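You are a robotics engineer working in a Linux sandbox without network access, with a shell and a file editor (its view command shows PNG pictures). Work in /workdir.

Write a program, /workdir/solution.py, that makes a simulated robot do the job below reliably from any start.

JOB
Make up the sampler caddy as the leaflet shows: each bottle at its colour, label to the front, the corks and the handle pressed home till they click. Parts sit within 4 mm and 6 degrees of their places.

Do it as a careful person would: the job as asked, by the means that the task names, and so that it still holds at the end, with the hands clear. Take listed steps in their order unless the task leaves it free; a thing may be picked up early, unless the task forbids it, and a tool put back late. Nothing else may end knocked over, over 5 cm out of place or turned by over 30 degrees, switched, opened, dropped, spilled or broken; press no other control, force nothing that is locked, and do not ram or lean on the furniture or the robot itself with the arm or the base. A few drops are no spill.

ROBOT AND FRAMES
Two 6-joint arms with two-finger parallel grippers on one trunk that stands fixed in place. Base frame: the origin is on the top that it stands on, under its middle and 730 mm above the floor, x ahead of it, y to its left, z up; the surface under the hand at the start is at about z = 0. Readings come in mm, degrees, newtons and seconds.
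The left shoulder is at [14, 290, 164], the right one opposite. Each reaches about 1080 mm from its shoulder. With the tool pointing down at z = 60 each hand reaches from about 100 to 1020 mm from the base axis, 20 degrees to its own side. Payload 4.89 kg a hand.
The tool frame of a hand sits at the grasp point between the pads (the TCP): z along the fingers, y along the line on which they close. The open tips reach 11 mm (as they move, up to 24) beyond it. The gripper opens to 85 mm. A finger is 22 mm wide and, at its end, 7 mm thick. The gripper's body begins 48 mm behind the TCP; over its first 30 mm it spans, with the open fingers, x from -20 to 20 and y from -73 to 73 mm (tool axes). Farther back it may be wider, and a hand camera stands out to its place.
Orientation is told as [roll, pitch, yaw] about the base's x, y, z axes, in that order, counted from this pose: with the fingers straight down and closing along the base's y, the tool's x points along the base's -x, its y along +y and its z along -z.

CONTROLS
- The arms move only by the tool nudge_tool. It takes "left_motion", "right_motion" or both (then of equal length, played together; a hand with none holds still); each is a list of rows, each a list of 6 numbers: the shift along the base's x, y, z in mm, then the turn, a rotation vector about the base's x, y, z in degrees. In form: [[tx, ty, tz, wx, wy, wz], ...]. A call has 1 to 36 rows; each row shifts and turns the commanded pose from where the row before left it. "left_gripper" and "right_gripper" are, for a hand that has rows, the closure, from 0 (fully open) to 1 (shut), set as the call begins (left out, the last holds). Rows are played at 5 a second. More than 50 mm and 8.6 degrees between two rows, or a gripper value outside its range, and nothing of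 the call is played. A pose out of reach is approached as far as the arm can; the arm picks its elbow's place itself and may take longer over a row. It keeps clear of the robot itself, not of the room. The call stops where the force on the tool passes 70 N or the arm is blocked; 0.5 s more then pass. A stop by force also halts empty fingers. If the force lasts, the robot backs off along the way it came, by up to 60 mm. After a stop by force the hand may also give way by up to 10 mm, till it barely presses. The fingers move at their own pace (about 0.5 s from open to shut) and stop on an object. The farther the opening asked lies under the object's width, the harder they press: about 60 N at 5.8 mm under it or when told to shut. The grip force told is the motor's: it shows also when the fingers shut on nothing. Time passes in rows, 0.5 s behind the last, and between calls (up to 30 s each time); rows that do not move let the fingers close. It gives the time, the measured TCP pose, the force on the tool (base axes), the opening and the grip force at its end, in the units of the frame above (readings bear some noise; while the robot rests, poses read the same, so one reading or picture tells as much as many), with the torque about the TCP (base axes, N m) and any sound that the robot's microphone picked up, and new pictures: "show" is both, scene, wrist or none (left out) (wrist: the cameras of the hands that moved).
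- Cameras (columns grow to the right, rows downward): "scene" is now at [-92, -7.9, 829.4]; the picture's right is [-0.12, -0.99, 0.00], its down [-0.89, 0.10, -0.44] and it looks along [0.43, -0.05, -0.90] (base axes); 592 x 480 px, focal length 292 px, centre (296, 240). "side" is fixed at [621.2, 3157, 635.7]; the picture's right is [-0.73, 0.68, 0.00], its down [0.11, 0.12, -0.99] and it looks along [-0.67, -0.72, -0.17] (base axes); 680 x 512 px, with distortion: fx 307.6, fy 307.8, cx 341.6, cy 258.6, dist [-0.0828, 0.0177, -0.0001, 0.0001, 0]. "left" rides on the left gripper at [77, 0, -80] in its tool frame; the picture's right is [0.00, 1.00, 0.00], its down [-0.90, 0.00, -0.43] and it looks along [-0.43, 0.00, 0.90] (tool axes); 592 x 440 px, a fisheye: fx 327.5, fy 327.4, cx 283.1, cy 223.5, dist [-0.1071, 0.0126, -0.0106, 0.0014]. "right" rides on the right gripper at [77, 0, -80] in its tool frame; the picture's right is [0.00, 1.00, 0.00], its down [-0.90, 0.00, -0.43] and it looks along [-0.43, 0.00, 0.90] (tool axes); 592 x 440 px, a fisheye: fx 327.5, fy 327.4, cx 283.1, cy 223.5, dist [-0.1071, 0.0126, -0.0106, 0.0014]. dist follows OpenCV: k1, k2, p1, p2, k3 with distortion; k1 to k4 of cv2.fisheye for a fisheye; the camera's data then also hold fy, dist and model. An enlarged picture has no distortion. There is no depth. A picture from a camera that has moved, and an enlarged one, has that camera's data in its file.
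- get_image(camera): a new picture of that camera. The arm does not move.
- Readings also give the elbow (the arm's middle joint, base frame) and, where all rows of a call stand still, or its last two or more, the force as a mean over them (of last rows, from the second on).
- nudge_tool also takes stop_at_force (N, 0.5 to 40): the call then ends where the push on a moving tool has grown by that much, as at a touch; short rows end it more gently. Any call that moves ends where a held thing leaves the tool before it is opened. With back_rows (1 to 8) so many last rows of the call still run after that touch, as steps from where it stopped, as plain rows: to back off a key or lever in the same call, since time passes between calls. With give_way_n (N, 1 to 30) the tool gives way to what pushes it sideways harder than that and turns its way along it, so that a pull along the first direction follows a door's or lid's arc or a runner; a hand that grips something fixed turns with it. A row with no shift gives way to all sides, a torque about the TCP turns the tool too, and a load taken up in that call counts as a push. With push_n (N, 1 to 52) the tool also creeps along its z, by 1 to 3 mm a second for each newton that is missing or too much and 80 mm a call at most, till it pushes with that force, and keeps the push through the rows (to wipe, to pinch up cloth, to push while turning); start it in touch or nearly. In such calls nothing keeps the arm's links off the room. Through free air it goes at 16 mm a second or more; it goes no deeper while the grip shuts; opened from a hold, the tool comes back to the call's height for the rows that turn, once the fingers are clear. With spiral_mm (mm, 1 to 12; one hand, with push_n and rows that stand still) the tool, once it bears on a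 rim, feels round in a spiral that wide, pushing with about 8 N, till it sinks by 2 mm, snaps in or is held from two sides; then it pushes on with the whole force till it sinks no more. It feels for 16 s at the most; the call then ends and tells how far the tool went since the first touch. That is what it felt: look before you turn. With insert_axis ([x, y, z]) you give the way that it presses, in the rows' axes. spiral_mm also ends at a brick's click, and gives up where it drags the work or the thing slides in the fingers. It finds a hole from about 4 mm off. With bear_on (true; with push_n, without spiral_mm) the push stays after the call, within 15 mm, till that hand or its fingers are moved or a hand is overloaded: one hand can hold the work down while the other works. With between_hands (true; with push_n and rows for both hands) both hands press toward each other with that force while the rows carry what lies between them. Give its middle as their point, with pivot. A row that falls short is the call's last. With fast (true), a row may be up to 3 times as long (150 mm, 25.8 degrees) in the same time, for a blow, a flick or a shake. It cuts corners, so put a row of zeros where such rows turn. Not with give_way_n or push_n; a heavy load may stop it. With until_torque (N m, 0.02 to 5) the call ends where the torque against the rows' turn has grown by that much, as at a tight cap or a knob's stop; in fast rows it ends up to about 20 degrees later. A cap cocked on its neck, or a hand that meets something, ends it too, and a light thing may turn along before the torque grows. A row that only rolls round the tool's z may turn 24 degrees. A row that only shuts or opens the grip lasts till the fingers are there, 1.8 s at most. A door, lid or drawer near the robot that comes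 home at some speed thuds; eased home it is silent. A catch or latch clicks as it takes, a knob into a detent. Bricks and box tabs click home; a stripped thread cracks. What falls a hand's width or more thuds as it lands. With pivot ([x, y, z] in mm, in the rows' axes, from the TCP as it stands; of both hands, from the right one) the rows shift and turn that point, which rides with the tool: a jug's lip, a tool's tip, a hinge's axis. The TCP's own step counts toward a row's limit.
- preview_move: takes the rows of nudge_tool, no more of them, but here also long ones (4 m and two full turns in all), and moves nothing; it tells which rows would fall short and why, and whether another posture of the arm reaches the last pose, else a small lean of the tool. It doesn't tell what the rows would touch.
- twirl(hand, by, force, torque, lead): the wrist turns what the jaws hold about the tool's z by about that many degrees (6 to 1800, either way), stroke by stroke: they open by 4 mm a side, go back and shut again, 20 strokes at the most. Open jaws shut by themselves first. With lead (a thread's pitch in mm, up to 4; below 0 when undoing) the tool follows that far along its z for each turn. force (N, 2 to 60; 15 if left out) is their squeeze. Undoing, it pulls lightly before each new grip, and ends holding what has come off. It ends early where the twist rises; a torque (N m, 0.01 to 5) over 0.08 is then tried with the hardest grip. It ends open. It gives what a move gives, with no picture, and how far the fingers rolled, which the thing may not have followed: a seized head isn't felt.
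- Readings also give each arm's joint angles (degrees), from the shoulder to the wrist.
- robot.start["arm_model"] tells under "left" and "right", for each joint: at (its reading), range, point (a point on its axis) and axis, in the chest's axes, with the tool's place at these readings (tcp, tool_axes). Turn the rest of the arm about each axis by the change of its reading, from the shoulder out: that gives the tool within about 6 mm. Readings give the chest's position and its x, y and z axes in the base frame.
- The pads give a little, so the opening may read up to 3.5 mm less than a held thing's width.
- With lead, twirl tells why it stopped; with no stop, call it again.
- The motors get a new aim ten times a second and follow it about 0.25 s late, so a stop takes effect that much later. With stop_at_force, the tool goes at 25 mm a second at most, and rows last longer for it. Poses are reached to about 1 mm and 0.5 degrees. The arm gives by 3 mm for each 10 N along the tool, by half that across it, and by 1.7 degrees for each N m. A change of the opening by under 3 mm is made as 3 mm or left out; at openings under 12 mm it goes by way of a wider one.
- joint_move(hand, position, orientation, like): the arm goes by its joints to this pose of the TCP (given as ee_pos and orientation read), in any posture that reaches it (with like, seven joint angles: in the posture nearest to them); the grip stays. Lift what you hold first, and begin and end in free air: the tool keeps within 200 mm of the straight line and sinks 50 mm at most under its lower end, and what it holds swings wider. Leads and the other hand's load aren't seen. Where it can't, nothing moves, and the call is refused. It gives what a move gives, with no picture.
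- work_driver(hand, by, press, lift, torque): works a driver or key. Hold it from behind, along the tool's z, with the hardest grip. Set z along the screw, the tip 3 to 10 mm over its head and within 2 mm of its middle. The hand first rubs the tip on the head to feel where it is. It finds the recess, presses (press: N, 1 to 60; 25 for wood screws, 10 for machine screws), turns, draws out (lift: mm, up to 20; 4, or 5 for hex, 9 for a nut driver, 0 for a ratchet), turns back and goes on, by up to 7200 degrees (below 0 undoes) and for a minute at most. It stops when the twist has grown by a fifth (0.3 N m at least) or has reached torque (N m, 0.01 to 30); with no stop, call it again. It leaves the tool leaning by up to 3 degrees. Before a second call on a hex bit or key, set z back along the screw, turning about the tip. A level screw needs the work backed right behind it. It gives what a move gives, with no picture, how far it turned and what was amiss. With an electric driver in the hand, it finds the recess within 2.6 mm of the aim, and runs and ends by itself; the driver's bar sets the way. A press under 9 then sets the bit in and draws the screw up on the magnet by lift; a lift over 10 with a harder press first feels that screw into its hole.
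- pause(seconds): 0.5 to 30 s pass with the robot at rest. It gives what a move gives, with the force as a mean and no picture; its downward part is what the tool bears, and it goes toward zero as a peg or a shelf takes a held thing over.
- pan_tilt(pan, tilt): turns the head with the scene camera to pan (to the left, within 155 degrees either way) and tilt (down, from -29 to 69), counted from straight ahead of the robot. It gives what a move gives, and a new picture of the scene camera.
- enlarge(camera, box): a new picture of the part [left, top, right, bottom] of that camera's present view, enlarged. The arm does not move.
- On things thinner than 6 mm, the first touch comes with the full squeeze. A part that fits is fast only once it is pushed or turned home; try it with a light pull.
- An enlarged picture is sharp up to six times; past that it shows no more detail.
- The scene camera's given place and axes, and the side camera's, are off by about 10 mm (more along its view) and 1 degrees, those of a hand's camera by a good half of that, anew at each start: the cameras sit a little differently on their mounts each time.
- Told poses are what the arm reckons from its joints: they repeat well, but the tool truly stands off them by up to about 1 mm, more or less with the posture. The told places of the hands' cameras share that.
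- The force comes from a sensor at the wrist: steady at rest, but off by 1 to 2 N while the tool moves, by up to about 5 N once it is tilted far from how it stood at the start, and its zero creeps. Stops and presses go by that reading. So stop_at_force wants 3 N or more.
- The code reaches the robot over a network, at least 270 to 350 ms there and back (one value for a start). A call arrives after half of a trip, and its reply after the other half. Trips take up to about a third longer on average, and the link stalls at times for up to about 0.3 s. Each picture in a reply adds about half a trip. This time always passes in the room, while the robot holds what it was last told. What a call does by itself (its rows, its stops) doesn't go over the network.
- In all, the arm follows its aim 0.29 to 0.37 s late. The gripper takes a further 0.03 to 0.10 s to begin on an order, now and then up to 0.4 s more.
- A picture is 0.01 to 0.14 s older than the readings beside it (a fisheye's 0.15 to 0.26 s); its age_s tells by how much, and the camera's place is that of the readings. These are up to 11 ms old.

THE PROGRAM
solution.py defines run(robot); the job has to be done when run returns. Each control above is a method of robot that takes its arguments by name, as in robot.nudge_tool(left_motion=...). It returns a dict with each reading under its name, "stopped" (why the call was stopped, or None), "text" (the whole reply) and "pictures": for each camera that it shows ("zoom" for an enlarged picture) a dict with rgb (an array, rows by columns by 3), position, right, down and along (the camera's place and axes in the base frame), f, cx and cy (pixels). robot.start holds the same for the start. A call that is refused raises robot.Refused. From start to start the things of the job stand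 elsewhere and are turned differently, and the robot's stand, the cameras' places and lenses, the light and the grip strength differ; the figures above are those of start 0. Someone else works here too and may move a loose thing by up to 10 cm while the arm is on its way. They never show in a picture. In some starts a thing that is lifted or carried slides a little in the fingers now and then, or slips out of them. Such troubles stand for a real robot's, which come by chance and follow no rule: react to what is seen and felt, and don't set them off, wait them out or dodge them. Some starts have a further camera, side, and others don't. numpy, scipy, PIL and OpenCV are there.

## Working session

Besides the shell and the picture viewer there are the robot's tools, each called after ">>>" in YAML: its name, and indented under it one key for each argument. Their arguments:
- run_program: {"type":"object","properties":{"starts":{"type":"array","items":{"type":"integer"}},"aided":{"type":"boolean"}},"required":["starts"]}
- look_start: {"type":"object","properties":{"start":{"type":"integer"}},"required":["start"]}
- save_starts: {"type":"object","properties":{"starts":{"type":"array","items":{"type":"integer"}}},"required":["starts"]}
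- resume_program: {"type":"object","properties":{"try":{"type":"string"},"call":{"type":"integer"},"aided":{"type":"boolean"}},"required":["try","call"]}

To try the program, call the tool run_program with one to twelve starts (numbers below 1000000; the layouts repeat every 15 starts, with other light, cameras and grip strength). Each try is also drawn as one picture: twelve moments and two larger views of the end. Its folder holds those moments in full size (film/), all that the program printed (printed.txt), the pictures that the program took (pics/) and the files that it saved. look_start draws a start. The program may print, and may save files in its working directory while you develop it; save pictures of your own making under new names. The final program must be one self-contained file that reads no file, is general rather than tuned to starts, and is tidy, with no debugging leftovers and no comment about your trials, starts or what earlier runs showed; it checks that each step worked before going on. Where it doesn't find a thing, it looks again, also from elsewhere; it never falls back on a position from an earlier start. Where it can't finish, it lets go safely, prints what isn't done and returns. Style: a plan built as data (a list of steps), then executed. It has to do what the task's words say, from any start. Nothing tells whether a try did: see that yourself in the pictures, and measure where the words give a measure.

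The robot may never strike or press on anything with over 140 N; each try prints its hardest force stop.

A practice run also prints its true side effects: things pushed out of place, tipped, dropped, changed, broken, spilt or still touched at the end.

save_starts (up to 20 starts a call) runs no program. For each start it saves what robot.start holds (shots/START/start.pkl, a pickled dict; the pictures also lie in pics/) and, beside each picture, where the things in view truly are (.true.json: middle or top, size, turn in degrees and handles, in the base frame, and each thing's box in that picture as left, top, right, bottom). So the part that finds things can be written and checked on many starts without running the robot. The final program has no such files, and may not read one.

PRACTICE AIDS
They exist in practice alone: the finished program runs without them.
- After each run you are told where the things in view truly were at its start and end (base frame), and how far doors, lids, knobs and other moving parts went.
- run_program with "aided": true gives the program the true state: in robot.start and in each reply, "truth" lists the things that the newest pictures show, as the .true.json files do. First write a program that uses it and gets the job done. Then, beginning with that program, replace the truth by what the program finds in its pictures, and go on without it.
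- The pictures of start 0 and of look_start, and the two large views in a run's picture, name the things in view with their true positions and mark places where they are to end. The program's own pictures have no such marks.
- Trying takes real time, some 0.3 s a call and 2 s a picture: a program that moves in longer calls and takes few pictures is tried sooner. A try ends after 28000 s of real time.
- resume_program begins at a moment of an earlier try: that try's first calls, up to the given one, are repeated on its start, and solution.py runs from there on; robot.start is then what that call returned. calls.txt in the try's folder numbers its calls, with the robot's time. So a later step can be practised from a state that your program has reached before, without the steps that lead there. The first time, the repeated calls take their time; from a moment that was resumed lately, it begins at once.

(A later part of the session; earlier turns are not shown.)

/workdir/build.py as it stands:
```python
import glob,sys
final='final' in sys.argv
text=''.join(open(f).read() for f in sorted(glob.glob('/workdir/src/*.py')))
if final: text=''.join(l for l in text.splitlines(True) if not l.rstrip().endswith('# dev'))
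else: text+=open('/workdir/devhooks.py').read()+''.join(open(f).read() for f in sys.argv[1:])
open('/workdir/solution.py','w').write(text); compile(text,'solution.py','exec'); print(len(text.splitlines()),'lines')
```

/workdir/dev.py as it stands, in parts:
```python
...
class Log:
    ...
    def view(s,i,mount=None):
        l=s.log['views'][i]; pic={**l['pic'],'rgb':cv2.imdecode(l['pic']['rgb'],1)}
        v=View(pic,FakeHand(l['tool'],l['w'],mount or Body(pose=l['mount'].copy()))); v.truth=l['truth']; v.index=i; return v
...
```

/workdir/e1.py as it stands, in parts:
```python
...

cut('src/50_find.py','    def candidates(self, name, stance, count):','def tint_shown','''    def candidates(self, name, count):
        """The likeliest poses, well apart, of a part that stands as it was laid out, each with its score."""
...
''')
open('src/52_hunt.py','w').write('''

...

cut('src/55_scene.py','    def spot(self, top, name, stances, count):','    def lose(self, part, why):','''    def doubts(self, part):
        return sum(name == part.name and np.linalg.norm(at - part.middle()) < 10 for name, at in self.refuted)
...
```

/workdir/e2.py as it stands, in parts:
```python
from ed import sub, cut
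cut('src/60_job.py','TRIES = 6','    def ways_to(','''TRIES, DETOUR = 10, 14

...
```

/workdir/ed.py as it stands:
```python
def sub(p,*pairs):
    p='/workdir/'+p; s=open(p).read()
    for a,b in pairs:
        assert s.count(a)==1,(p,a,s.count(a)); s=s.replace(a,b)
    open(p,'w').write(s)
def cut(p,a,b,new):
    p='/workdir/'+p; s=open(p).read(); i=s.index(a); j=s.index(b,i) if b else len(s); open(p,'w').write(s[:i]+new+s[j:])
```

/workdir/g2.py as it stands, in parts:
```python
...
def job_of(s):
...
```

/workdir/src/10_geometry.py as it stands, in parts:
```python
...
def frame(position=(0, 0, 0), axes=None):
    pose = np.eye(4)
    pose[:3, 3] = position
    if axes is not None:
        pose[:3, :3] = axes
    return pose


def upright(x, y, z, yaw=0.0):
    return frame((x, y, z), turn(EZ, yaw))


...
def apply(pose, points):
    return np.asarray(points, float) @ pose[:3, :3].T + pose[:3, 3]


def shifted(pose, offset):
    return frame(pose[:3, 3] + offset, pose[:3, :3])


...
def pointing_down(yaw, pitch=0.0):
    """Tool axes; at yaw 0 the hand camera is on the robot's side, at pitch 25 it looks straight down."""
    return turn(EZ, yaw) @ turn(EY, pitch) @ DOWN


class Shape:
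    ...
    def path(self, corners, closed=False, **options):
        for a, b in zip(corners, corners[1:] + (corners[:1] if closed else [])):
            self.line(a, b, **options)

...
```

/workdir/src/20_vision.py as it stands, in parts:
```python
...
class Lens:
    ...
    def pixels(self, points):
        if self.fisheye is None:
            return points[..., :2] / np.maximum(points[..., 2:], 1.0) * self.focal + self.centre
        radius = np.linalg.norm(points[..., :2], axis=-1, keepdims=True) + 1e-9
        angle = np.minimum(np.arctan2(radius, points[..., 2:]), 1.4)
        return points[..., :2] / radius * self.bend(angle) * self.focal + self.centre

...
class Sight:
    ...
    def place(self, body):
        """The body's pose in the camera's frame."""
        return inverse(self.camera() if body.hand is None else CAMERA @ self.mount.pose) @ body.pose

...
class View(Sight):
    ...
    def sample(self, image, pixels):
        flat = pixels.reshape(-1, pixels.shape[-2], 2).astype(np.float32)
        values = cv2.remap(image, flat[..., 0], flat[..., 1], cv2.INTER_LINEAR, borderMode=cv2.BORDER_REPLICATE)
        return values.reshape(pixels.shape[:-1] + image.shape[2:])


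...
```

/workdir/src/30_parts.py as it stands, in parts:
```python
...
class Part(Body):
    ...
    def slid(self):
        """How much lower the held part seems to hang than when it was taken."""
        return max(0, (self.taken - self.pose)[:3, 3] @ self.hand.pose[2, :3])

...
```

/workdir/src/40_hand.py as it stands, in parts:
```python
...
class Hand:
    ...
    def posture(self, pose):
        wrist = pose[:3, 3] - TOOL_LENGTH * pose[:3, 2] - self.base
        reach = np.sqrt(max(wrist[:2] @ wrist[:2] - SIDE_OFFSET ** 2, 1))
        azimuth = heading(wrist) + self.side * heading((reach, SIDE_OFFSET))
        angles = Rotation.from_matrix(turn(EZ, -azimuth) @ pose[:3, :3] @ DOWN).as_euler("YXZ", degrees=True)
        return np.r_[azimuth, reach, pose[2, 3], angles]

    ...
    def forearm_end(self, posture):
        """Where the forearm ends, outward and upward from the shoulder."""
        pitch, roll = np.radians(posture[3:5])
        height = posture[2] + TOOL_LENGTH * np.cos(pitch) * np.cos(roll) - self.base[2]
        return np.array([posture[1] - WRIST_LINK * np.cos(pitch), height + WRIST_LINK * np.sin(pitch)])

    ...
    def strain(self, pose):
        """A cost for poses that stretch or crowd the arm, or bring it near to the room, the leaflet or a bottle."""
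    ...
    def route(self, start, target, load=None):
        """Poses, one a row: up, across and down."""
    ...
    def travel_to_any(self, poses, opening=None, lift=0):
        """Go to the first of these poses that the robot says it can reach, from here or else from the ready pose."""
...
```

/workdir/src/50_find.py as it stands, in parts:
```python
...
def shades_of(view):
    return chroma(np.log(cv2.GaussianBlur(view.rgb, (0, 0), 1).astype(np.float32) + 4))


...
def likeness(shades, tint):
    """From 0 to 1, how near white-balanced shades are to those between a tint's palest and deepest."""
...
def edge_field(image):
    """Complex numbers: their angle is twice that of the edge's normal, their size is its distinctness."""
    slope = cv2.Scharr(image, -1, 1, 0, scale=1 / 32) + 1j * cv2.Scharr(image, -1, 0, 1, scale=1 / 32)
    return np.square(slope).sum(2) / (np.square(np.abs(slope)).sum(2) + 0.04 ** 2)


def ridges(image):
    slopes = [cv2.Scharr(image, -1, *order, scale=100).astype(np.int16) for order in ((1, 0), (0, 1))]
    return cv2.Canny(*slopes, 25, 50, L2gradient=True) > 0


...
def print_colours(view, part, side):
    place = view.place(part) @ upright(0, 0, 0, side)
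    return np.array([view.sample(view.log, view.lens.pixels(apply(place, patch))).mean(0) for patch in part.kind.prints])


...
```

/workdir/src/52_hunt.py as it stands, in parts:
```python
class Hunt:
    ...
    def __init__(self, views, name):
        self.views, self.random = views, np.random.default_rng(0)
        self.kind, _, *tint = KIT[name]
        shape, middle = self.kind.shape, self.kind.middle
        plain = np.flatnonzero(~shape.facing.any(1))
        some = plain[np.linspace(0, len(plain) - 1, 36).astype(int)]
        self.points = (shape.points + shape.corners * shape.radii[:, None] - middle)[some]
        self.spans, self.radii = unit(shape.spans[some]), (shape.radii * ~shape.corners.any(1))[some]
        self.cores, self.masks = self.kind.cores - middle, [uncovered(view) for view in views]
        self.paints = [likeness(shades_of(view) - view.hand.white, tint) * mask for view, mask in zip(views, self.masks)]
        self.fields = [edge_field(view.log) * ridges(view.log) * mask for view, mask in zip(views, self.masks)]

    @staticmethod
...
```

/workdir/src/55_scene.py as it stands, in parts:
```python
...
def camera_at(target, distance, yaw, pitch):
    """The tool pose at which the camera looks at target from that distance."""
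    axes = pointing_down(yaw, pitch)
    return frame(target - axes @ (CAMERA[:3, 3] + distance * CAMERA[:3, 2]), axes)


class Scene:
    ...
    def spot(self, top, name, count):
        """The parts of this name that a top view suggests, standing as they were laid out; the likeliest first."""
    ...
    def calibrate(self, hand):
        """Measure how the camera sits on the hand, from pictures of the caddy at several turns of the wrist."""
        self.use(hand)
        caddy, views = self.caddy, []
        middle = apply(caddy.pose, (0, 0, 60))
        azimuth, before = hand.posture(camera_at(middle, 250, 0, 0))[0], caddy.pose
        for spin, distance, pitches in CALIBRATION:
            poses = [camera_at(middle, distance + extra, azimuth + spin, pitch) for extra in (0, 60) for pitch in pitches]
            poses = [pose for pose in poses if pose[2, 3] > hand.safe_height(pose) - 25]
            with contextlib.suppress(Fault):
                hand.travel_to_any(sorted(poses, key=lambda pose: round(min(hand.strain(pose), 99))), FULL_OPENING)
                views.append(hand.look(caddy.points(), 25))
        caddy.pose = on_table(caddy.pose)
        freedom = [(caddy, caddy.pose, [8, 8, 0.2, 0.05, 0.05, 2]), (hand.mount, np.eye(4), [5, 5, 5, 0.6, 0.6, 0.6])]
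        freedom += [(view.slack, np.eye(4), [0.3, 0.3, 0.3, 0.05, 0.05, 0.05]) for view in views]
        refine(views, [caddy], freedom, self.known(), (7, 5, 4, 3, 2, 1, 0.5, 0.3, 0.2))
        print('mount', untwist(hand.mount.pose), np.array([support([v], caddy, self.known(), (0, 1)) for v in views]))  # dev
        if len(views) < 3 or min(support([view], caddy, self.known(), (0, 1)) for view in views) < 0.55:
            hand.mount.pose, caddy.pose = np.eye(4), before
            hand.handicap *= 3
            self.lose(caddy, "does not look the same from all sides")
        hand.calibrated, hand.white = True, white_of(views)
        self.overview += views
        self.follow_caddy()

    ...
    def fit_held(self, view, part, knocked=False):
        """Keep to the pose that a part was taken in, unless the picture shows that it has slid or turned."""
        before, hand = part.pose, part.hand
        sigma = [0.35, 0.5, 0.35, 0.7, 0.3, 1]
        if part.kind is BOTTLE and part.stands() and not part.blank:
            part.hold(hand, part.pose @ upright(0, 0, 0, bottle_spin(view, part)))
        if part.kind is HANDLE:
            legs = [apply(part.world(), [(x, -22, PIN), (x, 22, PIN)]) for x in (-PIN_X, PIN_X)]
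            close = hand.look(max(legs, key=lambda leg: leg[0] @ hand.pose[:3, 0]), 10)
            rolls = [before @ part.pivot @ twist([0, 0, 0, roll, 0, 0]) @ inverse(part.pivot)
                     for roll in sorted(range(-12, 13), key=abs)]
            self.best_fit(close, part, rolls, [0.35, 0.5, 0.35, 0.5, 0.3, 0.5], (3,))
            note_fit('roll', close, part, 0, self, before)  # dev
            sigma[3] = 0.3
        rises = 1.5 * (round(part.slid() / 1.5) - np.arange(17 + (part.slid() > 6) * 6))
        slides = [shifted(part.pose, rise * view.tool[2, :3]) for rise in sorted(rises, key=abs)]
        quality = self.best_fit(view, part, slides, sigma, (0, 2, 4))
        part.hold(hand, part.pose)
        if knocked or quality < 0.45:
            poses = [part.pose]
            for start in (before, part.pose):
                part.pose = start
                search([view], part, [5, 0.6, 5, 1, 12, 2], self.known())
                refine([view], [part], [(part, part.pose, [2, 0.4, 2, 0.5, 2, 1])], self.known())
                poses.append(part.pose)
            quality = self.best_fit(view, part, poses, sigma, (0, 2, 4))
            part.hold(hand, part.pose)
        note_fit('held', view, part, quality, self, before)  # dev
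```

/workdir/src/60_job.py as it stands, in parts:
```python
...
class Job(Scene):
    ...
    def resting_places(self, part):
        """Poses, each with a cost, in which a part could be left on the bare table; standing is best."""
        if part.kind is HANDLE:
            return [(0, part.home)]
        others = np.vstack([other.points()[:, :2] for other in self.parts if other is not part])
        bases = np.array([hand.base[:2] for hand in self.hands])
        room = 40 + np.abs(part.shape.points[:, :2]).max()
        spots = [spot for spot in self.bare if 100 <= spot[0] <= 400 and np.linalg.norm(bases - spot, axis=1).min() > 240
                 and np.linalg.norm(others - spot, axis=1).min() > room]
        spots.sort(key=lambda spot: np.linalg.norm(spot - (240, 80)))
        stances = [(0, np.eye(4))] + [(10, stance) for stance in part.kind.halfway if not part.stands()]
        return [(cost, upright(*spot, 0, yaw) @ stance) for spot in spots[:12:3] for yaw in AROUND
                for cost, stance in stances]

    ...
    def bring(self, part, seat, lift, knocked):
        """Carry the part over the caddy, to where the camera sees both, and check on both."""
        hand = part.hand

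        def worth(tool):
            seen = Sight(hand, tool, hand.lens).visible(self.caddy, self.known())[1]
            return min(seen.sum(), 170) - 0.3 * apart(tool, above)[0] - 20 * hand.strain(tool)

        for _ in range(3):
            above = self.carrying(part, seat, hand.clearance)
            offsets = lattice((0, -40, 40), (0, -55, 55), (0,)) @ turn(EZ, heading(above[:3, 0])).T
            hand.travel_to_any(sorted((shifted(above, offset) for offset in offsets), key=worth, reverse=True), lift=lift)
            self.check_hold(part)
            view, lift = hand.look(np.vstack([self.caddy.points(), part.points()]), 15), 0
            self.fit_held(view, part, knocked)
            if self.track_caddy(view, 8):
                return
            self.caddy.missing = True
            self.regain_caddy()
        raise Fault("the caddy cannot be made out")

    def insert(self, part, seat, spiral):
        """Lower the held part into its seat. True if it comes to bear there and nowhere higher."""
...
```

```bash
cd /workdir && cat > /tmp/p2.py <<'EOF'
import sys; sys.path.insert(0,'/workdir')
from ed import *
sub('src/55_scene.py',('np.arange(17 + (part.slid() > 6) * 6)','np.arange(18)'),
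('''            poses = [camera_at(middle, distance + extra, azimuth + spin, pitch) for extra in (0, 60) for pitch in pitches]
''','''            poses = [camera_at(middle, distance + more, azimuth + spin, pitch) for more in (0, 60) for pitch in pitches]
'''))
sub('src/50_find.py',('''    place = view.place(part) @ upright(0, 0, 0, side)
    return np.array([view.sample(view.log, view.lens.pixels(apply(place, patch))).mean(0) for patch in part.kind.prints])
''','''    patches = [apply(view.place(part) @ upright(0, 0, 0, side), patch) for patch in part.kind.prints]
    return np.array([view.sample(view.log, view.lens.pixels(patch)).mean(0) for patch in patches])
'''))
sub('src/52_hunt.py',('''        self.paints = [likeness(shades_of(view) - view.hand.white, tint) * mask for view, mask in zip(views, self.masks)]
''','''        self.paints = np.multiply([likeness(shades_of(view) - view.hand.white, tint) for view in views], self.masks)
'''),('''        self.fields = [edge_field(view.log) * ridges(view.log) * mask for view, mask in zip(views, self.masks)]
''','''        self.fields = np.multiply([edge_field(view.log) * ridges(view.log) for view in views], self.masks)
'''))
sub('src/60_job.py',('''        spots = [spot for spot in self.bare if 100 <= spot[0] <= 400 and np.linalg.norm(bases - spot, axis=1).min() > 240
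                 and np.linalg.norm(others - spot, axis=1).min() > room]
''','''        spots = [spot for spot in self.bare if 95 < spot[0] < 400 and np.linalg.norm(bases - spot, axis=1).min() > 240
                 and np.linalg.norm(others - spot, axis=1).min() > room]
'''),('''            hand.travel_to_any(sorted((shifted(above, offset) for offset in offsets), key=worth, reverse=True), lift=lift)
''','''            poses = [shifted(above, offset) for offset in offsets]
            hand.travel_to_any(sorted(poses, key=worth, reverse=True), lift=lift)
'''))
EOF
python3 /tmp/p2.py && python3 build.py x_quiet.py && cat > g4.py <<'EOF'
from g2 import *
j=job_of(0)
for h in j.hands:
    for a,b in ((h.pose,h.stowed),(h.stowed,frame((150,-280*1,200),pointing_down(90,25)))):
        r=h.route(a,b); print(h.name,len(r))
        for p in r[::3]: print('  ',p[:3,3].round(),h.posture(p).round(),round(np.linalg.norm(h.forearm_end(h.posture(p)))),round(h.strain(p),1))
EOF
python3 g4.py; timeout 550 python3 g2.py
```

```text
1927 lines
left 29
   [551. 103. 299.] [-20. 569. 299.   0.   0.  20.] 602 0.0
   [551. 103. 344.] [-20. 569. 344.   0.   0.  20.] 631 0.0
   [551. 106. 359.] [-20. 561. 359.  -2.   1.  19.] 634 0.0
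   [546. 127. 469.] [-21. 492. 469. -16.   8.  16.] 643 0.0
   [531. 150. 590.] [-23. 416. 590. -32.  16.  13.] 659 0.0
   [501. 171. 708.] [-25. 342. 708. -48.  24.   9.] 678 0.0
   [454. 192. 821.] [-29. 272. 821. -62.  31.   6.] 701 0.0
   [392. 209. 927.] [-35. 208. 927. -76.  38.   3.] 734 0.0
   [ 325.  218. 1016.] [ -43.  158. 1016.  -88.   44.    0.] 773 0.0
   [ 313.  219. 1030.] [ -45.  150. 1030.  -90.   45.    0.] 781 0.0
left 36
   [ 313.  209. 1022.] [ -46.  154. 1022.  -89.   44.    2.] 776 0.0
   [305. 123. 950.] [-53. 197. 950. -82.  39.  19.] 736 0.0
   [291.  35. 863.] [-58. 252. 863. -74.  32.  39.] 698 0.0
   [272. -46. 770.] [-62. 312. 770. -65.  24.  61.] 666 0.0
   [ 248. -116.  673.] [-64. 374. 673. -55.  17.  84.] 643 0.0
   [ 222. -173.  581.] [-66. 435. 581. -46.  10. 106.] 627 0.0
   [ 195. -219.  492.] [-67. 494. 492. -38.   3. 126.] 618 0.0
   [ 169. -256.  406.] [-68. 550. 406. -29.  -4. 147.] 614 0.0
   [ 151. -279.  350.] [-69. 588. 350. -24.  -9. 160.] 616 0.7
   [ 150. -280.  336.] [-69. 589. 336. -23.  -9. 160.] 610 0.8
   [ 150. -280.  241.] [-69. 589. 241. -23.  -9. 160.] 560 0.8
   [ 150. -280.  200.] [-69. 589. 200. -23.  -9. 160.] 542 0.8
right 24
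   [ 599. -423.  384.] [-14. 516. 384.  -2.  -1.  14.] 620 40.1
   [ 580. -425.  492.] [-12. 443. 492. -16.  -8.  12.] 633 3.0
   [ 554. -416.  610.] [ -7. 365. 610. -33. -16.   9.] 652 0.0
   [ 518. -392.  724.] [ -1. 293. 724. -48. -24.   7.] 672 0.0
   [ 470. -353.  828.] [  8. 232. 828. -62. -31.   4.] 696 0.0
   [ 411. -300.  920.] [ 21. 185. 920. -75. -37.   2.] 727 0.2
   [ 342. -241. 1001.] [  38.  156. 1001.  -86.  -43.    1.] 764 0.5
   [ 313. -219. 1030.] [  45.  150. 1030.  -90.  -45.   -0.] 781 0.0
right 32
   [ 315. -218. 1020.] [  45.  151. 1020.  -88.  -45.    1.] 775 0.2
   [ 320. -207.  927.] [ 44. 161. 927. -74. -41.   7.] 729 6.7
   [ 315. -204.  822.] [ 42. 171. 822. -58. -37.  15.] 687 21.5
   [ 296. -210.  716.] [ 41. 182. 716. -41. -33.  22.] 647 45.6
   [ 264. -226.  608.] [ 40. 194. 608. -24. -29.  30.] 604 73.7
   [ 220. -247.  498.] [ 39. 205. 498.  -7. -25.  38.] 549 102.6
   [ 170. -271.  389.] [ 39. 217. 389.  10. -21.  46.] 479 124.5
   [ 150. -280.  347.] [ 38. 221. 347.  16. -19.  49.] 448 127.6
   [ 150. -280.  312.] [ 38. 221. 312.  16. -19.  49.] 414 137.7
   [ 150. -280.  216.] [ 38. 221. 216.  16. -19.  49.] 324 143.3
   [ 150. -280.  200.] [ 38. 221. 200.  16. -19.  49.] 309 140.2
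0 14 [301. -40.] -0 lim 90 div 0.3 div 0.1 div 0.7 lem 3.5 mel 0.6 pis 0.2 ani 3.5 yok 0.1 cor 0.1 cor 0.6 cor 0.1 cor 0.5 han 1.1
1 14 [318.  54.] 5 lim 90 div 0.4 div 0.2 div 0.4 lem 3.6 mel 0.9 pis 0.3 ani 4.2 yok 0.1 cor 0.5 cor 1.3 cor 0.2 cor 0.9 han 0.1
2 14 [310. -19.] -4 lim 90 div 0.4 div 0.2 div 0.5 lem 4.3 mel 1.4 pis 3.5 ani 4.3 yok 0.2 cor 0.1 cor 0.7 cor 0.2 cor 0.6 han 0.8
3 14 [284.  12.] 15 lim 47 div 0.4 div 0.2 div 0.5 lem 3.4 mel 1.7 pis 0.1 ani 4.2 yok 0.1 cor 0.6 cor 2.6 cor 0.1 cor 1.4 han 0.1
4 14 [315.  41.] -3 lim 90 div 0.5 div 0.3 div 0.5 lem 3.4 mel 0.3 pis 0.1 ani 3.5 yok 0.2 cor 0.6 cor 0.8 cor 0.2 cor 0.6 han 0.2
5 14 [310.  59.] -9 lim 90 div 0.5 div 0.2 div 0.5 lem 3.6 mel 0.5 pis 0.3 ani 3.7 yok 0.2 cor 0.5 cor 0.5 cor 0.3 cor 0.5 han 0.2
6 14 [204. -21.] 17 lim 9 div 0.3 div 0.1 div 0.4 lem 4.1 mel 7.9R pis 0.5 ani 6.0 yok 0.1 cor 0.5 cor 2.7 cor 0.0 cor 1.1 han 0.1
7 14 [243.   1.] 3 lim 90 div 0.6 div 0.3 div 0.5 lem 5.1 mel 1.4 pis 0.4 ani 4.5 yok 0.2 cor 0.7 cor 2.5 cor 0.2 cor 1.5 han 0.3
8 14 [215. -26.] 14 lim 13 div 0.4 div 0.2 div 0.5 lem 3.6 mel 2.9 pis 0.4 ani 6.4 yok 0.2 cor 0.5 cor 2.7 cor 0.0 cor 1.2 han 0.2
9 14 [283.  22.] 13 lim 49 div 0.5 div 0.3 div 0.5 lem 3.6 mel 1.8 pis 0.3 ani 4.3 yok 0.2 cor 0.6 cor 2.8 cor 0.1 cor 1.5 han 0.2
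10 14 [318. -15.] 7 lim 90 div 0.5 div 0.3 div 1.1 lem 3.5 mel 0.5 pis 0.2 ani 3.6 yok 0.3 cor 0.3 cor 1.1 cor 0.1 cor 0.7 han 0.9
11 14 [298.  66.] 8 lim 90 div 0.4 div 0.2 div 0.4 lem 4.2 mel 1.1 pis 0.5 ani 4.2 yok 0.1 cor 0.6 cor 2.2 cor 0.4 cor 1.4 han 0.1
12 14 [292.  92.] 11 lim 73 div 0.5 div 0.3 div 0.5 lem 3.8 mel 1.7 pis 0.8 ani 4.5 yok 0.2 cor 1.4 cor 2.8 cor 0.6 cor 2.3 han 0.2
13 14 [302.  87.] 10 lim 90 div 0.5 div 0.3 div 0.6 lem 3.5 mel 1.1 pis 0.4 ani 4.2 yok 0.3 cor 1.2 cor 2.8 cor 0.6 cor 1.9 han 0.3
14 14 [288.   6.] -1 lim 90 div 0.5 div 0.3 div 0.6 lem 3.5 mel 0.5 pis 0.1 ani 3.8 yok 0.3 cor 0.6 cor 1.4 cor 0.1 cor 0.8 han 0.3
```

>>> run_program:
  starts: [16,18,23,29,57,58,62,64,66,67]
  aided: true

```text
start 16: the program ran to its end; ended at 701 s after 312 calls; force stops 0; side effects: none; picture: runs/016_start16/film.png
truly, at the start (base frame, mm): sampler caddy middle [375.0, -27.0, 56.0], turned -50.0 degrees; caddy divider middle [290.0, -236.0, 37.0], turned -87.0 degrees; caddy divider middle [293.0, -296.0, 37.0], turned -87.0 degrees; caddy divider middle [296.0, -356.0, 37.0], turned -87.0 degrees; lemon sampler bottle middle [344.0, 241.0, 76.0], turned -92.0 degrees; melon sampler bottle middle [366.0, 391.0, 76.0], turned -15.0 degrees; pistachio sampler bottle middle [339.0, 170.0, 76.0], turned -88.0 degrees; aniseed sampler bottle middle [349.0, 312.0, 76.0], turned -96.0 degrees; neck yoke middle [375.0, -292.0, 19.0], turned -87.0 degrees; wood topped cork middle [239.0, 249.0, 23.0], turned -94.0 degrees; wood topped cork middle [248.0, 385.0, 23.0], turned -94.0 degrees; wood topped cork middle [235.0, 181.0, 23.0], turned -94.0 degrees; wood topped cork middle [244.0, 317.0, 23.0], turned -94.0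 degrees; caddy handle middle [457.0, -288.0, 61.0], turned -87.0 degrees; sampler leaflet middle [616.0, -32.0, 133.0], turned -88.0 degrees; lemon print tea towel middle [554.0, 402.0, 18.0], its own corners [[645.0, 426.0, 1.0], [511.0, 511.0, 1.0], [503.0, 259.0, 1.0], [694.0, 397.0, 1.0]], 31% lying open
truly, at the end (base frame, mm): sampler caddy middle [374.0, -26.0, 56.0], turned -50.0 degrees; lemon sampler bottle middle [330.0, 28.0, 76.0], turned -50.0 degrees; melon sampler bottle middle [360.0, -8.0, 76.0], turned -50.0 degrees; pistachio sampler bottle middle [391.0, -45.0, 76.0], turned -50.0 degrees; aniseed sampler bottle middle [421.0, -80.0, 76.0], turned -50.0 degrees; neck yoke middle [375.0, -27.0, 115.0], turned -50.0 degrees; wood topped cork middle [330.0, 28.0, 143.0], turned -125.0 degrees; wood topped cork middle [360.0, -8.0, 143.0], turned -130.0 degrees; wood topped cork middle [421.0, -80.0, 143.0], turned -105.0 degrees; wood topped cork middle [391.0, -45.0, 143.0], turned -116.0 degrees; caddy handle middle [374.0, -26.0, 151.0], turned -50.0 degrees
The caddy is made up.

start 18: the program ran to its end; ended at 806 s after 349 calls; force stops 0; side effects: none; picture: runs/016_start18/film.png
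truly, at the start (base frame, mm): sampler caddy middle [360.0, -32.0, 56.0], turned -95.0 degrees; caddy divider middle [311.0, -291.0, 37.0], turned -76.0 degrees; caddy divider middle [326.0, -349.0, 37.0], turned -76.0 degrees; caddy divider middle [341.0, -407.0, 37.0], turned -76.0 degrees; lemon sampler bottle middle [276.0, 207.0, 76.0], turned -80.0 degrees; melon sampler bottle middle [257.0, 349.0, 76.0], turned -88.0 degrees; pistachio sampler bottle middle [285.0, 137.0, 76.0], turned -76.0 degrees; aniseed sampler bottle middle [266.0, 278.0, 76.0], turned -84.0 degrees; neck yoke middle [406.0, -328.0, 19.0], turned -76.0 degrees; wood topped cork middle [171.0, 195.0, 23.0], turned -82.0 degrees; wood topped cork middle [153.0, 330.0, 23.0], turned -82.0 degrees; wood topped cork middle [181.0, 128.0, 23.0], turned -82.0 degrees; wood topped cork middle [162.0, 262.0, 23.0], turned -82.0 degrees; caddy handle middle [486.0, -308.0, 61.0], turned -76.0 degrees; sampler leaflet middle [594.0, -43.0, 133.0], turned -74.0 degrees; lemon print tea towel middle [445.0, 387.0, 18.0], its own corners [[529.0, 428.0, 1.0], [381.0, 486.0, 1.0], [423.0, 237.0, 1.0], [583.0, 409.0, 1.0]], 31% lying open
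truly, at the end (base frame, mm): sampler caddy middle [289.0, -69.0, 56.0], turned -94.0 degrees; caddy divider middle [292.0, -22.0, 37.0], turned -94.0 degrees; lemon sampler bottle middle [294.0, 1.0, 76.0], turned -95.0 degrees; melon sampler bottle middle [290.0, -45.0, 76.0], turned -94.0 degrees; pistachio sampler bottle middle [288.0, -93.0, 76.0], turned -94.0 degrees; aniseed sampler bottle middle [284.0, -139.0, 76.0], turned -97.0 degrees; neck yoke middle [289.0, -69.0, 115.0], turned -94.0 degrees; wood topped cork middle [290.0, -45.0, 143.0], turned -87.0 degrees; wood topped cork middle [284.0, -139.0, 143.0], turned -108.0 degrees; wood topped cork middle [294.0, 1.0, 143.0], turned -114.0 degrees; wood topped cork middle [288.0, -93.0, 143.0], turned -109.0 degrees; caddy handle middle [289.0, -69.0, 151.0], turned -94.0 degrees
find caddy: the caddy does not look the same from all sides
The caddy is made up.

start 23: the program ran to its end; ended at 755 s after 314 calls; force stops 0; side effects: none; picture: runs/016_start23/film.png
truly, at the start (base frame, mm): sampler caddy middle [284.0, -93.0, 56.0], turned 167.0 degrees; caddy divider middle [234.0, -311.0, 37.0], turned -77.0 degrees; caddy divider middle [247.0, -370.0, 37.0], turned -77.0 degrees; caddy divider middle [260.0, -428.0, 37.0], turned -77.0 degrees; lemon sampler bottle middle [215.0, 163.0, 76.0], turned -80.0 degrees; melon sampler bottle middle [195.0, 304.0, 76.0], turned -88.0 degrees; pistachio sampler bottle middle [225.0, 92.0, 76.0], turned -76.0 degrees; aniseed sampler bottle middle [185.0, 233.0, 76.0], turned -56.0 degrees; neck yoke middle [328.0, -351.0, 19.0], turned -77.0 degrees; wood topped cork middle [111.0, 150.0, 23.0], turned -82.0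 degrees; wood topped cork middle [92.0, 284.0, 23.0], turned -82.0 degrees; wood topped cork middle [120.0, 82.0, 23.0], turned -82.0 degrees; wood topped cork middle [101.0, 217.0, 23.0], turned -82.0 degrees; caddy handle middle [408.0, -333.0, 61.0], turned -77.0 degrees; sampler leaflet middle [518.0, -42.0, 133.0], turned -75.0 degrees; yoke board middle [320.0, -353.0, 14.0], turned -77.0 degrees
truly, at the end (base frame, mm): sampler caddy middle [287.0, -93.0, 56.0], turned 167.0 degrees; pistachio sampler bottle middle [264.0, -89.0, 76.0], turned 167.0 degrees; neck yoke middle [287.0, -93.0, 115.0], turned -13.0 degrees; wood topped cork middle [356.0, -109.0, 143.0], turned -81.0 degrees; wood topped cork middle [218.0, -79.0, 143.0], turned -11.0 degrees; wood topped cork middle [264.0, -89.0, 143.0], turned -88.0 degrees; wood topped cork middle [311.0, -100.0, 143.0], turned -12.0 degrees; caddy handle middle [287.0, -93.0, 151.0], turned -13.0 degrees
The caddy is made up.

start 29: the program ran to its end; ended at 723 s after 317 calls; force stops 0; side effects: none; picture: runs/016_start29/film.png
truly, at the start (base frame, mm): sampler caddy middle [334.0, -88.0, 56.0], turned -165.0 degrees; caddy divider middle [233.0, -281.0, 37.0], turned -92.0 degrees; caddy divider middle [231.0, -341.0, 37.0], turned -92.0 degrees; caddy divider middle [229.0, -401.0, 37.0], turned -92.0 degrees; lemon sampler bottle middle [337.0, 198.0, 76.0], turned -93.0 degrees; melon sampler bottle middle [350.0, 340.0, 76.0], turned -101.0 degrees; pistachio sampler bottle middle [330.0, 108.0, 76.0], turned -117.0 degrees; aniseed sampler bottle middle [343.0, 269.0, 76.0], turned -97.0 degrees; neck yoke middle [314.0, -344.0, 19.0], turned -92.0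 degrees; wood topped cork middle [232.0, 209.0, 23.0], turned -95.0 degrees; wood topped cork middle [245.0, 345.0, 23.0], turned -95.0 degrees; wood topped cork middle [226.0, 142.0, 23.0], turned -95.0 degrees; wood topped cork middle [239.0, 277.0, 23.0], turned -95.0 degrees; caddy handle middle [396.0, -347.0, 61.0], turned -92.0 degrees; sampler leaflet middle [579.0, -63.0, 133.0], turned -94.0 degrees; yoke board middle [306.0, -344.0, 14.0], turned -92.0 degrees
truly, at the end (base frame, mm): sampler caddy middle [335.0, -88.0, 56.0], turned -165.0 degrees; lemon sampler bottle middle [404.0, -71.0, 76.0], turned -165.0 degrees; melon sampler bottle middle [358.0, -82.0, 76.0], turned -165.0 degrees; pistachio sampler bottle middle [312.0, -96.0, 76.0], turned -165.0 degrees; aniseed sampler bottle middle [268.0, -108.0, 76.0], turned -164.0 degrees; neck yoke middle [335.0, -88.0, 115.0], turned -165.0 degrees; wood topped cork middle [404.0, -71.0, 143.0], turned -120.0 degrees; wood topped cork middle [268.0, -108.0, 143.0], turned 141.0 degrees; wood topped cork middle [312.0, -96.0, 143.0], turned -114.0 degrees; wood topped cork middle [358.0, -82.0, 143.0], turned 169.0 degrees; caddy handle middle [335.0, -88.0, 151.0], turned -165.0 degrees
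The caddy is made up.

start 57: the program ran to its end; ended at 845 s after 351 calls; force stops 0; side effects: none; picture: runs/016_start57/film.png
truly, at the start (base frame, mm): sampler caddy middle [345.0, -12.0, 56.0], turned -6.0 degrees; caddy divider middle [292.0, -206.0, 37.0], turned -77.0 degrees; caddy divider middle [305.0, -265.0, 37.0], turned -77.0 degrees; caddy divider middle [318.0, -323.0, 37.0], turned -77.0 degrees; lemon sampler bottle middle [303.0, 291.0, 76.0], turned -82.0 degrees; melon sampler bottle middle [288.0, 433.0, 76.0], turned -90.0 degrees; pistachio sampler bottle middle [310.0, 220.0, 76.0], turned -78.0 degrees; aniseed sampler bottle middle [295.0, 362.0, 76.0], turned -86.0 degrees; neck yoke middle [386.0, -247.0, 19.0], turned -77.0 degrees; wood topped cork middle [198.0, 282.0, 23.0], turned -84.0 degrees; wood topped cork middle [184.0, 417.0, 23.0], turned -84.0 degrees; wood topped cork middle [205.0, 215.0, 23.0], turned -84.0 degrees; wood topped cork middle [191.0, 350.0, 23.0], turned -84.0 degrees; caddy handle middle [466.0, -229.0, 61.0], turned -77.0 degrees; lemon print tea towel middle [480.0, 451.0, 18.0], its own corners [[567.0, 487.0, 1.0], [423.0, 554.0, 1.0], [448.0, 303.0, 1.0], [619.0, 464.0, 1.0]], 31% lying open; yoke board middle [378.0, -249.0, 14.0], turned -77.0 degrees
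truly, at the end (base frame, mm): sampler caddy middle [345.0, -12.0, 56.0], turned -6.0 degrees; lemon sampler bottle middle [275.0, -5.0, 76.0], turned -5.0 degrees; melon sampler bottle middle [321.0, -10.0, 76.0], turned -6.0 degrees; neck yoke middle [345.0, -12.0, 115.0], turned -6.0 degrees; wood topped cork middle [275.0, -5.0, 143.0], turned -48.0 degrees; wood topped cork middle [368.0, -14.0, 143.0], turned -55.0 degrees; wood topped cork middle [321.0, -10.0, 143.0], turned -81.0 degrees; wood topped cork middle [415.0, -20.0, 143.0], turned -55.0 degrees; caddy handle middle [345.0, -12.0, 151.0], turned -6.0 degrees
The caddy is made up.

start 58: the program ran to its end; ended at 774 s after 317 calls; force stops 0; side effects: none; picture: runs/016_start58/film.png
truly, at the start (base frame, mm): sampler caddy middle [341.0, -61.0, 56.0], turned -163.0 degrees; caddy divider middle [302.0, -207.0, 37.0], turned -83.0 degrees; caddy divider middle [310.0, -266.0, 37.0], turned -83.0 degrees; caddy divider middle [317.0, -326.0, 37.0], turned -83.0 degrees; lemon sampler bottle middle [318.0, 294.0, 76.0], turned -80.0 degrees; melon sampler bottle middle [298.0, 435.0, 76.0], turned -88.0 degrees; pistachio sampler bottle middle [328.0, 223.0, 76.0], turned -76.0 degrees; aniseed sampler bottle middle [308.0, 365.0, 76.0], turned -84.0 degrees; neck yoke middle [392.0, -256.0, 19.0], turned -83.0 degrees; wood topped cork middle [214.0, 281.0, 23.0], turned -82.0 degrees; wood topped cork middle [194.0, 415.0, 23.0], turned -82.0 degrees; wood topped cork middle [223.0, 213.0, 23.0], turned -82.0 degrees; wood topped cork middle [204.0, 348.0, 23.0], turned -82.0 degrees; caddy handle middle [473.0, -246.0, 61.0], turned -83.0 degrees; lemon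 print tea towel middle [519.0, 449.0, 18.0], its own corners [[607.0, 480.0, 1.0], [467.0, 555.0, 1.0], [478.0, 303.0, 1.0], [658.0, 455.0, 1.0]], 31% lying open; sampler leaflet middle [602.0, 28.0, 133.0], turned -83.0 degrees
truly, at the end (base frame, mm): sampler caddy middle [342.0, -62.0, 56.0], turned -163.0 degrees; caddy divider middle [297.0, -75.0, 37.0], turned -163.0 degrees; lemon sampler bottle middle [409.0, -42.0, 76.0], turned -164.0 degrees; melon sampler bottle middle [364.0, -55.0, 76.0], turned -163.0 degrees; pistachio sampler bottle middle [320.0, -69.0, 76.0], turned -163.0 degrees; aniseed sampler bottle middle [274.0, -82.0, 76.0], turned -163.0 degrees; neck yoke middle [342.0, -62.0, 115.0], turned -163.0 degrees; wood topped cork middle [364.0, -55.0, 143.0], turned -25.0 degrees; wood topped cork middle [320.0, -69.0, 143.0], turned 147.0 degrees; wood topped cork middle [409.0, -42.0, 143.0], turned -143.0 degrees; wood topped cork middle [274.0, -82.0, 143.0], turned 142.0 degrees; caddy handle middle [342.0, -62.0, 151.0], turned -163.0 degrees
The caddy is made up.

start 62: the program ran to its end; ended at 2125 s after 973 calls; force stops 0; side effects: none; picture: runs/016_start62/film.png
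truly, at the start (base frame, mm): sampler caddy middle [320.0, -89.0, 56.0], turned 58.0 degrees; caddy divider middle [236.0, -319.0, 37.0], turned -96.0 degrees; caddy divider middle [230.0, -379.0, 37.0], turned -96.0 degrees; caddy divider middle [224.0, -439.0, 37.0], turned -96.0 degrees; lemon sampler bottle middle [380.0, 190.0, 76.0], turned -83.0 degrees; melon sampler bottle middle [369.0, 332.0, 76.0], turned -91.0 degrees; pistachio sampler bottle middle [401.0, 102.0, 76.0], turned 38.0 degrees; aniseed sampler bottle middle [386.0, 251.0, 76.0], turned 92.0 degrees; neck yoke middle [313.0, -388.0, 19.0], turned -96.0 degrees; wood topped cork middle [275.0, 183.0, 23.0], turned -85.0 degrees; wood topped cork middle [264.0, 319.0, 23.0], turned -85.0 degrees; wood topped cork middle [281.0, 115.0, 23.0], turned -85.0 degrees; wood topped cork middle [270.0, 251.0, 23.0], turned -85.0 degrees; caddy handle middle [394.0, -396.0, 61.0], turned -96.0 degrees; sampler leaflet middle [582.0, -133.0, 133.0], turned -95.0 degrees; lemon print tea towel middle [581.0, 290.0, 18.0], its own corners [[674.0, 301.0, 1.0], [552.0, 404.0, 1.0], [511.0, 154.0, 1.0], [718.0, 266.0, 1.0]], 31% lying open
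truly, at the end (base frame, mm): sampler caddy middle [321.0, -93.0, 56.0], turned 59.0 degrees; caddy divider middle [321.0, -93.0, 37.0], turned -121.0 degrees; caddy divider middle [297.0, -134.0, 37.0], turned 59.0 degrees; caddy divider middle [345.0, -52.0, 37.0], turned 59.0 degrees; lemon sampler bottle middle [285.0, -154.0, 76.0], turned 59.0 degrees; melon sampler bottle middle [308.0, -113.0, 76.0], turned 59.0 degrees; pistachio sampler bottle middle [334.0, -73.0, 76.0], turned 59.0 degrees; aniseed sampler bottle middle [358.0, -33.0, 76.0], turned 60.0 degrees; neck yoke middle [321.0, -93.0, 115.0], turned -121.0 degrees; wood topped cork middle [358.0, -33.0, 143.0], turned -105.0 degrees; wood topped cork middle [334.0, -73.0, 143.0], turned -152.0 degrees; wood topped cork middle [308.0, -113.0, 143.0], turned -108.0 degrees; wood topped cork middle [285.0, -154.0, 143.0], turned -133.0 degrees; caddy handle middle [394.0, -397.0, 61.0], turned -96.0 degrees
fit the divider at 47 mm: the left hand did not get through: None
fit the bottle at -24 mm: the melon bottle is not seen in its seat
fit the handle at 0 mm: the caddy cannot be found
fit the handle at 0 mm: the caddy cannot be found
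fit the handle at 0 mm: the caddy cannot be found
fit the handle at 0 mm: the caddy cannot be found
fit the handle at 0 mm: the caddy cannot be found
fit the handle at 0 mm: the caddy cannot be found
fit the handle at 0 mm: the caddy cannot be found
fit the handle at 0 mm: the caddy cannot be found
fit the handle at 0 mm: the caddy cannot be found
fit the handle at 0 mm: the caddy cannot be found
Not done: fit the handle at 0 mm; press the handle at 0 mm

start 64: the program ran to its end; ended at 773 s after 332 calls; force stops 0; side effects: none; picture: runs/016_start64/film.png
truly, at the start (base frame, mm): sampler caddy middle [331.0, -24.0, 56.0], turned -136.0 degrees; caddy divider middle [252.0, -255.0, 37.0], turned -95.0 degrees; caddy divider middle [247.0, -315.0, 37.0], turned -95.0 degrees; caddy divider middle [241.0, -374.0, 37.0], turned -95.0 degrees; lemon sampler bottle middle [373.0, 233.0, 76.0], turned -95.0 degrees; melon sampler bottle middle [390.0, 375.0, 76.0], turned -103.0 degrees; pistachio sampler bottle middle [365.0, 162.0, 76.0], turned -91.0 degrees; aniseed sampler bottle middle [381.0, 304.0, 76.0], turned -99.0 degrees; neck yoke middle [329.0, -322.0, 19.0], turned -95.0 degrees; wood topped cork middle [269.0, 247.0, 23.0], turned -97.0 degrees; wood topped cork middle [285.0, 382.0, 23.0], turned -97.0 degrees; wood topped cork middle [261.0, 179.0, 23.0], turned -97.0 degrees; wood topped cork middle [277.0, 314.0, 23.0], turned -97.0 degrees; caddy handle middle [411.0, -329.0, 61.0], turned -95.0 degrees; sampler leaflet middle [604.0, -60.0, 133.0], turned -96.0 degrees; lemon print tea towel middle [604.0, 340.0, 18.0], its own corners [[697.0, 351.0, 1.0], [576.0, 454.0, 1.0], [533.0, 205.0, 1.0], [741.0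, 315.0, 1.0]], 31% lying open
truly, at the end (base frame, mm): sampler caddy middle [332.0, -25.0, 56.0], turned -137.0 degrees; lemon sampler bottle middle [384.0, 24.0, 76.0], turned -137.0 degrees; melon sampler bottle middle [349.0, -9.0, 76.0], turned -137.0 degrees; pistachio sampler bottle middle [316.0, -41.0, 76.0], turned -137.0 degrees; aniseed sampler bottle middle [282.0, -74.0, 76.0], turned -137.0 degrees; neck yoke middle [332.0, -25.0, 115.0], turned -137.0 degrees; wood topped cork middle [384.0, 24.0, 143.0], turned -139.0 degrees; wood topped cork middle [316.0, -41.0, 143.0], turned 152.0 degrees; wood topped cork middle [349.0, -9.0, 143.0], turned -122.0 degrees; wood topped cork middle [282.0, -74.0, 143.0], turned -166.0 degrees; caddy handle middle [332.0, -25.0, 151.0], turned -137.0 degrees
The caddy is made up.

start 66: the program ran to its end; ended at 810 s after 334 calls; force stops 0; side effects: none; picture: runs/016_start66/film.png
truly, at the start (base frame, mm): sampler caddy middle [287.0, -57.0, 56.0], turned 135.0 degrees; caddy divider middle [237.0, -312.0, 37.0], turned -75.0 degrees; caddy divider middle [252.0, -370.0, 37.0], turned -75.0 degrees; caddy divider middle [267.0, -428.0, 37.0], turned -75.0 degrees; lemon sampler bottle middle [191.0, 169.0, 76.0], turned -73.0 degrees; melon sampler bottle middle [169.0, 322.0, 76.0], turned 106.0 degrees; pistachio sampler bottle middle [224.0, 110.0, 76.0], turned -73.0 degrees; aniseed sampler bottle middle [172.0, 238.0, 76.0], turned -77.0 degrees; neck yoke middle [332.0, -349.0, 19.0], turned -75.0 degrees; wood topped cork middle [89.0, 144.0, 23.0], turned -75.0 degrees; wood topped cork middle [54.0, 276.0, 23.0], turned -75.0 degrees; wood topped cork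 middle [106.0, 78.0, 23.0], turned -75.0 degrees; wood topped cork middle [71.0, 210.0, 23.0], turned -75.0 degrees; caddy handle middle [412.0, -329.0, 61.0], turned -75.0 degrees; sampler leaflet middle [513.0, -60.0, 133.0], turned -71.0 degrees; lemon print tea towel middle [364.0, 353.0, 18.0], its own corners [[448.0, 395.0, 1.0], [299.0, 451.0, 1.0], [344.0, 202.0, 1.0], [502.0, 377.0, 1.0]], 31% lying open
truly, at the end (base frame, mm): sampler caddy middle [287.0, -56.0, 56.0], turned 135.0 degrees; lemon sampler bottle middle [337.0, -105.0, 76.0], turned 134.0 degrees; melon sampler bottle middle [304.0, -74.0, 76.0], turned 135.0 degrees; pistachio sampler bottle middle [271.0, -40.0, 76.0], turned 134.0 degrees; aniseed sampler bottle middle [239.0, -7.0, 76.0], turned 135.0 degrees; neck yoke middle [288.0, -56.0, 115.0], turned -45.0 degrees; wood topped cork middle [337.0, -105.0, 143.0], turned -67.0 degrees; wood topped cork middle [239.0, -7.0, 143.0], turned -18.0 degrees; wood topped cork middle [304.0, -74.0, 143.0], turned -57.0 degrees; wood topped cork middle [271.0, -40.0, 143.0], turned -57.0 degrees; caddy handle middle [287.0, -56.0, 151.0], turned -45.0 degrees
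The caddy is made up.

start 67: the program ran to its end; ended at 753 s after 322 calls; force stops 0; side effects: none; picture: runs/016_start67/film.png
truly, at the start (base frame, mm): sampler caddy middle [302.0, -22.0, 56.0], turned 13.0 degrees; caddy divider middle [209.0, -307.0, 37.0], turned -89.0 degrees; caddy divider middle [211.0, -367.0, 37.0], turned -89.0 degrees; caddy divider middle [212.0, -427.0, 37.0], turned -89.0 degrees; lemon sampler bottle middle [262.0, 189.0, 76.0], turned 60.0 degrees; melon sampler bottle middle [289.0, 335.0, 76.0], turned -101.0 degrees; pistachio sampler bottle middle [269.0, 121.0, 76.0], turned -89.0 degrees; aniseed sampler bottle middle [283.0, 264.0, 76.0], turned -97.0 degrees; neck yoke middle [294.0, -365.0, 19.0], turned -89.0 degrees; wood topped cork middle [172.0, 204.0, 23.0], turned -95.0 degrees; wood topped cork middle [184.0, 339.0, 23.0], turned -95.0 degrees; wood topped cork middle [165.0, 136.0, 23.0], turned -95.0 degrees; wood topped cork middle [178.0, 272.0, 23.0], turned -95.0 degrees; caddy handle middle [376.0, -364.0, 61.0], turned -89.0 degrees; sampler leaflet middle [542.0, -61.0, 133.0], turned -90.0 degrees; lemon print tea towel middle [493.0, 323.0, 18.0], its own corners [[584.0, 344.0, 1.0], [452.0, 434.0, 1.0], [437.0, 181.0, 1.0], [632.0, 314.0, 1.0]], 31% lying open
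truly, at the end (base frame, mm): sampler caddy middle [301.0, -22.0, 56.0], turned 13.0 degrees; caddy divider middle [347.0, -12.0, 37.0], turned 13.0 degrees; lemon sampler bottle middle [233.0, -38.0, 76.0], turned 11.0 degrees; melon sampler bottle middle [279.0, -26.0, 76.0], turned 13.0 degrees; pistachio sampler bottle middle [324.0, -16.0, 76.0], turned 13.0 degrees; aniseed sampler bottle middle [370.0, -7.0, 76.0], turned 13.0 degrees; neck yoke middle [301.0, -22.0, 115.0], turned 13.0 degrees; wood topped cork middle [233.0, -38.0, 143.0], turned -49.0 degrees; wood topped cork middle [370.0, -7.0, 143.0], turned -37.0 degrees; wood topped cork middle [279.0, -26.0, 143.0], turned -112.0 degrees; wood topped cork middle [324.0, -16.0, 143.0], turned -31.0 degrees; caddy handle middle [301.0, -22.0, 151.0], turned 13.0 degrees
The caddy is made up.
```

```bash
cd /workdir; grep -n "fit the\|press the" runs/016_start62/full.txt | head -5; grep -n "did not get through" -B6 runs/016_start62/full.txt | cut -c1-260 | head -20; echo; grep -n "not seen in its seat" -B5 -A22 runs/016_start62/full.txt | grep -v 'fits\|NEW PLACE' | cut -c1-200
```

```text
49:fit the divider at 47 mm: the left hand did not get through: None
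106:fit the bottle at -24 mm: the melon bottle is not seen in its seat
268:fit the handle at 0 mm: the caddy cannot be found
284:fit the handle at 0 mm: the caddy cannot be found
293:fit the handle at 0 mm: the caddy cannot be found
43-  depth -0.2 [-0.7 -0.5  2. ]
44-  [188] v19 track caddy q=0.95 [319.34 -89.57   0.1 ] moved [-0.31  0.65  0.01  0.   -0.    0.  ] vs truth [-0.69  0.44  0.1 ] yaw -0.1 tilt 0
45-  tint 0.98
46-   PREVIEW left hand would fall short: row 9 (row 9: the arm would meet the other arm; short by 11.0 mm and 0.0 degrees; another posture of the arm reaches the last pose)
47-choose divider 0.84 left 5.0 lean 0 0 [344.38 -49.68   8.1 ]
48-   [198] left at [ 222.7 -434.4  196.3] off [ 1.73 -4.22 -0.3   0.1  -0.01 -0.14] f [ 0.  -0.7  0.9] w 28.9  {}
49:fit the divider at 47 mm: the left hand did not get through: None

101-  [356] v33 held melon bottle q=0.77 [ 309.18 -111.36   79.75] moved [ 0.19  0.15 -0.17  0.15 -0.1  -0.24] vs truth [0.26 0.2  0.25] yaw 0.1 tilt 1
102-  [356] v33 track caddy q=0.88 [320.96 -92.75  -0.03] moved [ 0.09 -0.38 -0.01 -0.   -0.    0.  ] vs truth [-0.06  0.27 -0.03] yaw -0.1 tilt 0
103-  depth 0.2 [ 0.5 -0.7 -1.4]
104-  [369] v34 track caddy q=0.91 [321.3  -92.57  -0.07] moved [ 0.33 -0.2  -0.04 -0.    0.   -0.05] vs truth [ 0.28  0.46 -0.07] yaw -0.1 tilt 0
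105-  tint 0.06
106:fit the bottle at -24 mm: the melon bottle is not seen in its seat
107-   spot melon bottle 0.090 [ 308.1  -110.97   75.17] [1.   7.67] vs truth [ 0.1   1.03 -0.83]
108-   spot melon bottle 0.035 [ 308.45 -110.74   74.71] [1.   7.21] vs truth [ 0.45  1.26 -1.29]
109-   spot melon bottle 0.311 [ 308.22 -112.01   76.31] [1.   8.81] vs truth [ 0.22 -0.01  0.31]
110-  [433] v42 inspect melon bottle q=0.80 [ 308.22 -112.01    8.81]  vs truth [ 0.22 -0.01  0.31] yaw 89.8 tilt 0
111-   odds melon bottle [0.11 0.06 0.17 0.03]
112-  [439] v43 rest melon bottle q=0.83 [ 307.86 -111.84    8.81] moved [ 0.39  0.04  0.   -0.    0.    0.95] vs truth [-0.14  0.16  0.31] yaw 90.8 tilt 0
113-   side 180 0.00 0.17
114-  [441] v44 rest melon bottle q=0.82 [ 307.84 -111.86    8.81] moved [ 0.    0.02  0.   -0.    0.    0.02] vs truth [-0.16  0.14  0.31] yaw 90.8 tilt 0
115-   side 0 0.00 0.13
116-  [446] v45 rest melon bottle q=0.86 [ 308.03 -111.57    8.81] moved [-0.02 -0.34  0.   -0.   -0.    1.54] vs truth [0.03 0.43 0.31] yaw 92.3 tilt 0
117-   side 90 1.80 0.03
118-  [454] v46 rest melon bottle q=0.82 [ 308.34 -112.13    8.82] moved [-0.54  0.34  0.01  0.    0.   -2.11] vs truth [ 0.34 -0.13  0.32] yaw 90.2 tilt 0
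119-   side 270 1.72 0.63
120-  [454] v46 front melon bottle q=0.00 [ 308.34 -112.13    8.82]  vs truth [ 0.34 -0.13  0.32] yaw 0.2 tilt 0
121-   odds pistachio bottle [0.09 0.02 0.01 0.58]
122-  [467] v47 rest pistachio bottle q=0.72 [399.97 102.98   7.88] moved [ 1.46 -0.57  0.01  0.   -0.   -2.28] vs truth [-1.03  0.98 -0.62] yaw 88.0 tilt 0
123-   side 270 1.99 0.78
124-  [467] v47 front pistachio bottle q=0.00 [399.97 102.98   7.88]  vs truth [-1.03  0.98 -0.62] yaw -2.0 tilt 0
125-choose pistachio bottle 3.41 left 21.0 lean 0 0 [333.48 -72.41   7.93]
126-  [473] v48 rest pistachio bottle q=0.77 [400.58 102.16   7.9 ] moved [ 0.02 -1.04  0.01  0.02  0.01  2.41] vs truth [-0.4   0.15 -0.6 ] yaw 0.4 tilt 0
127-  grasp error [ 0.68  1.01  0.28 -0.02  0.09 -0.2 ] 20.7 52.6 [-0.7  0.4  1.4]
```

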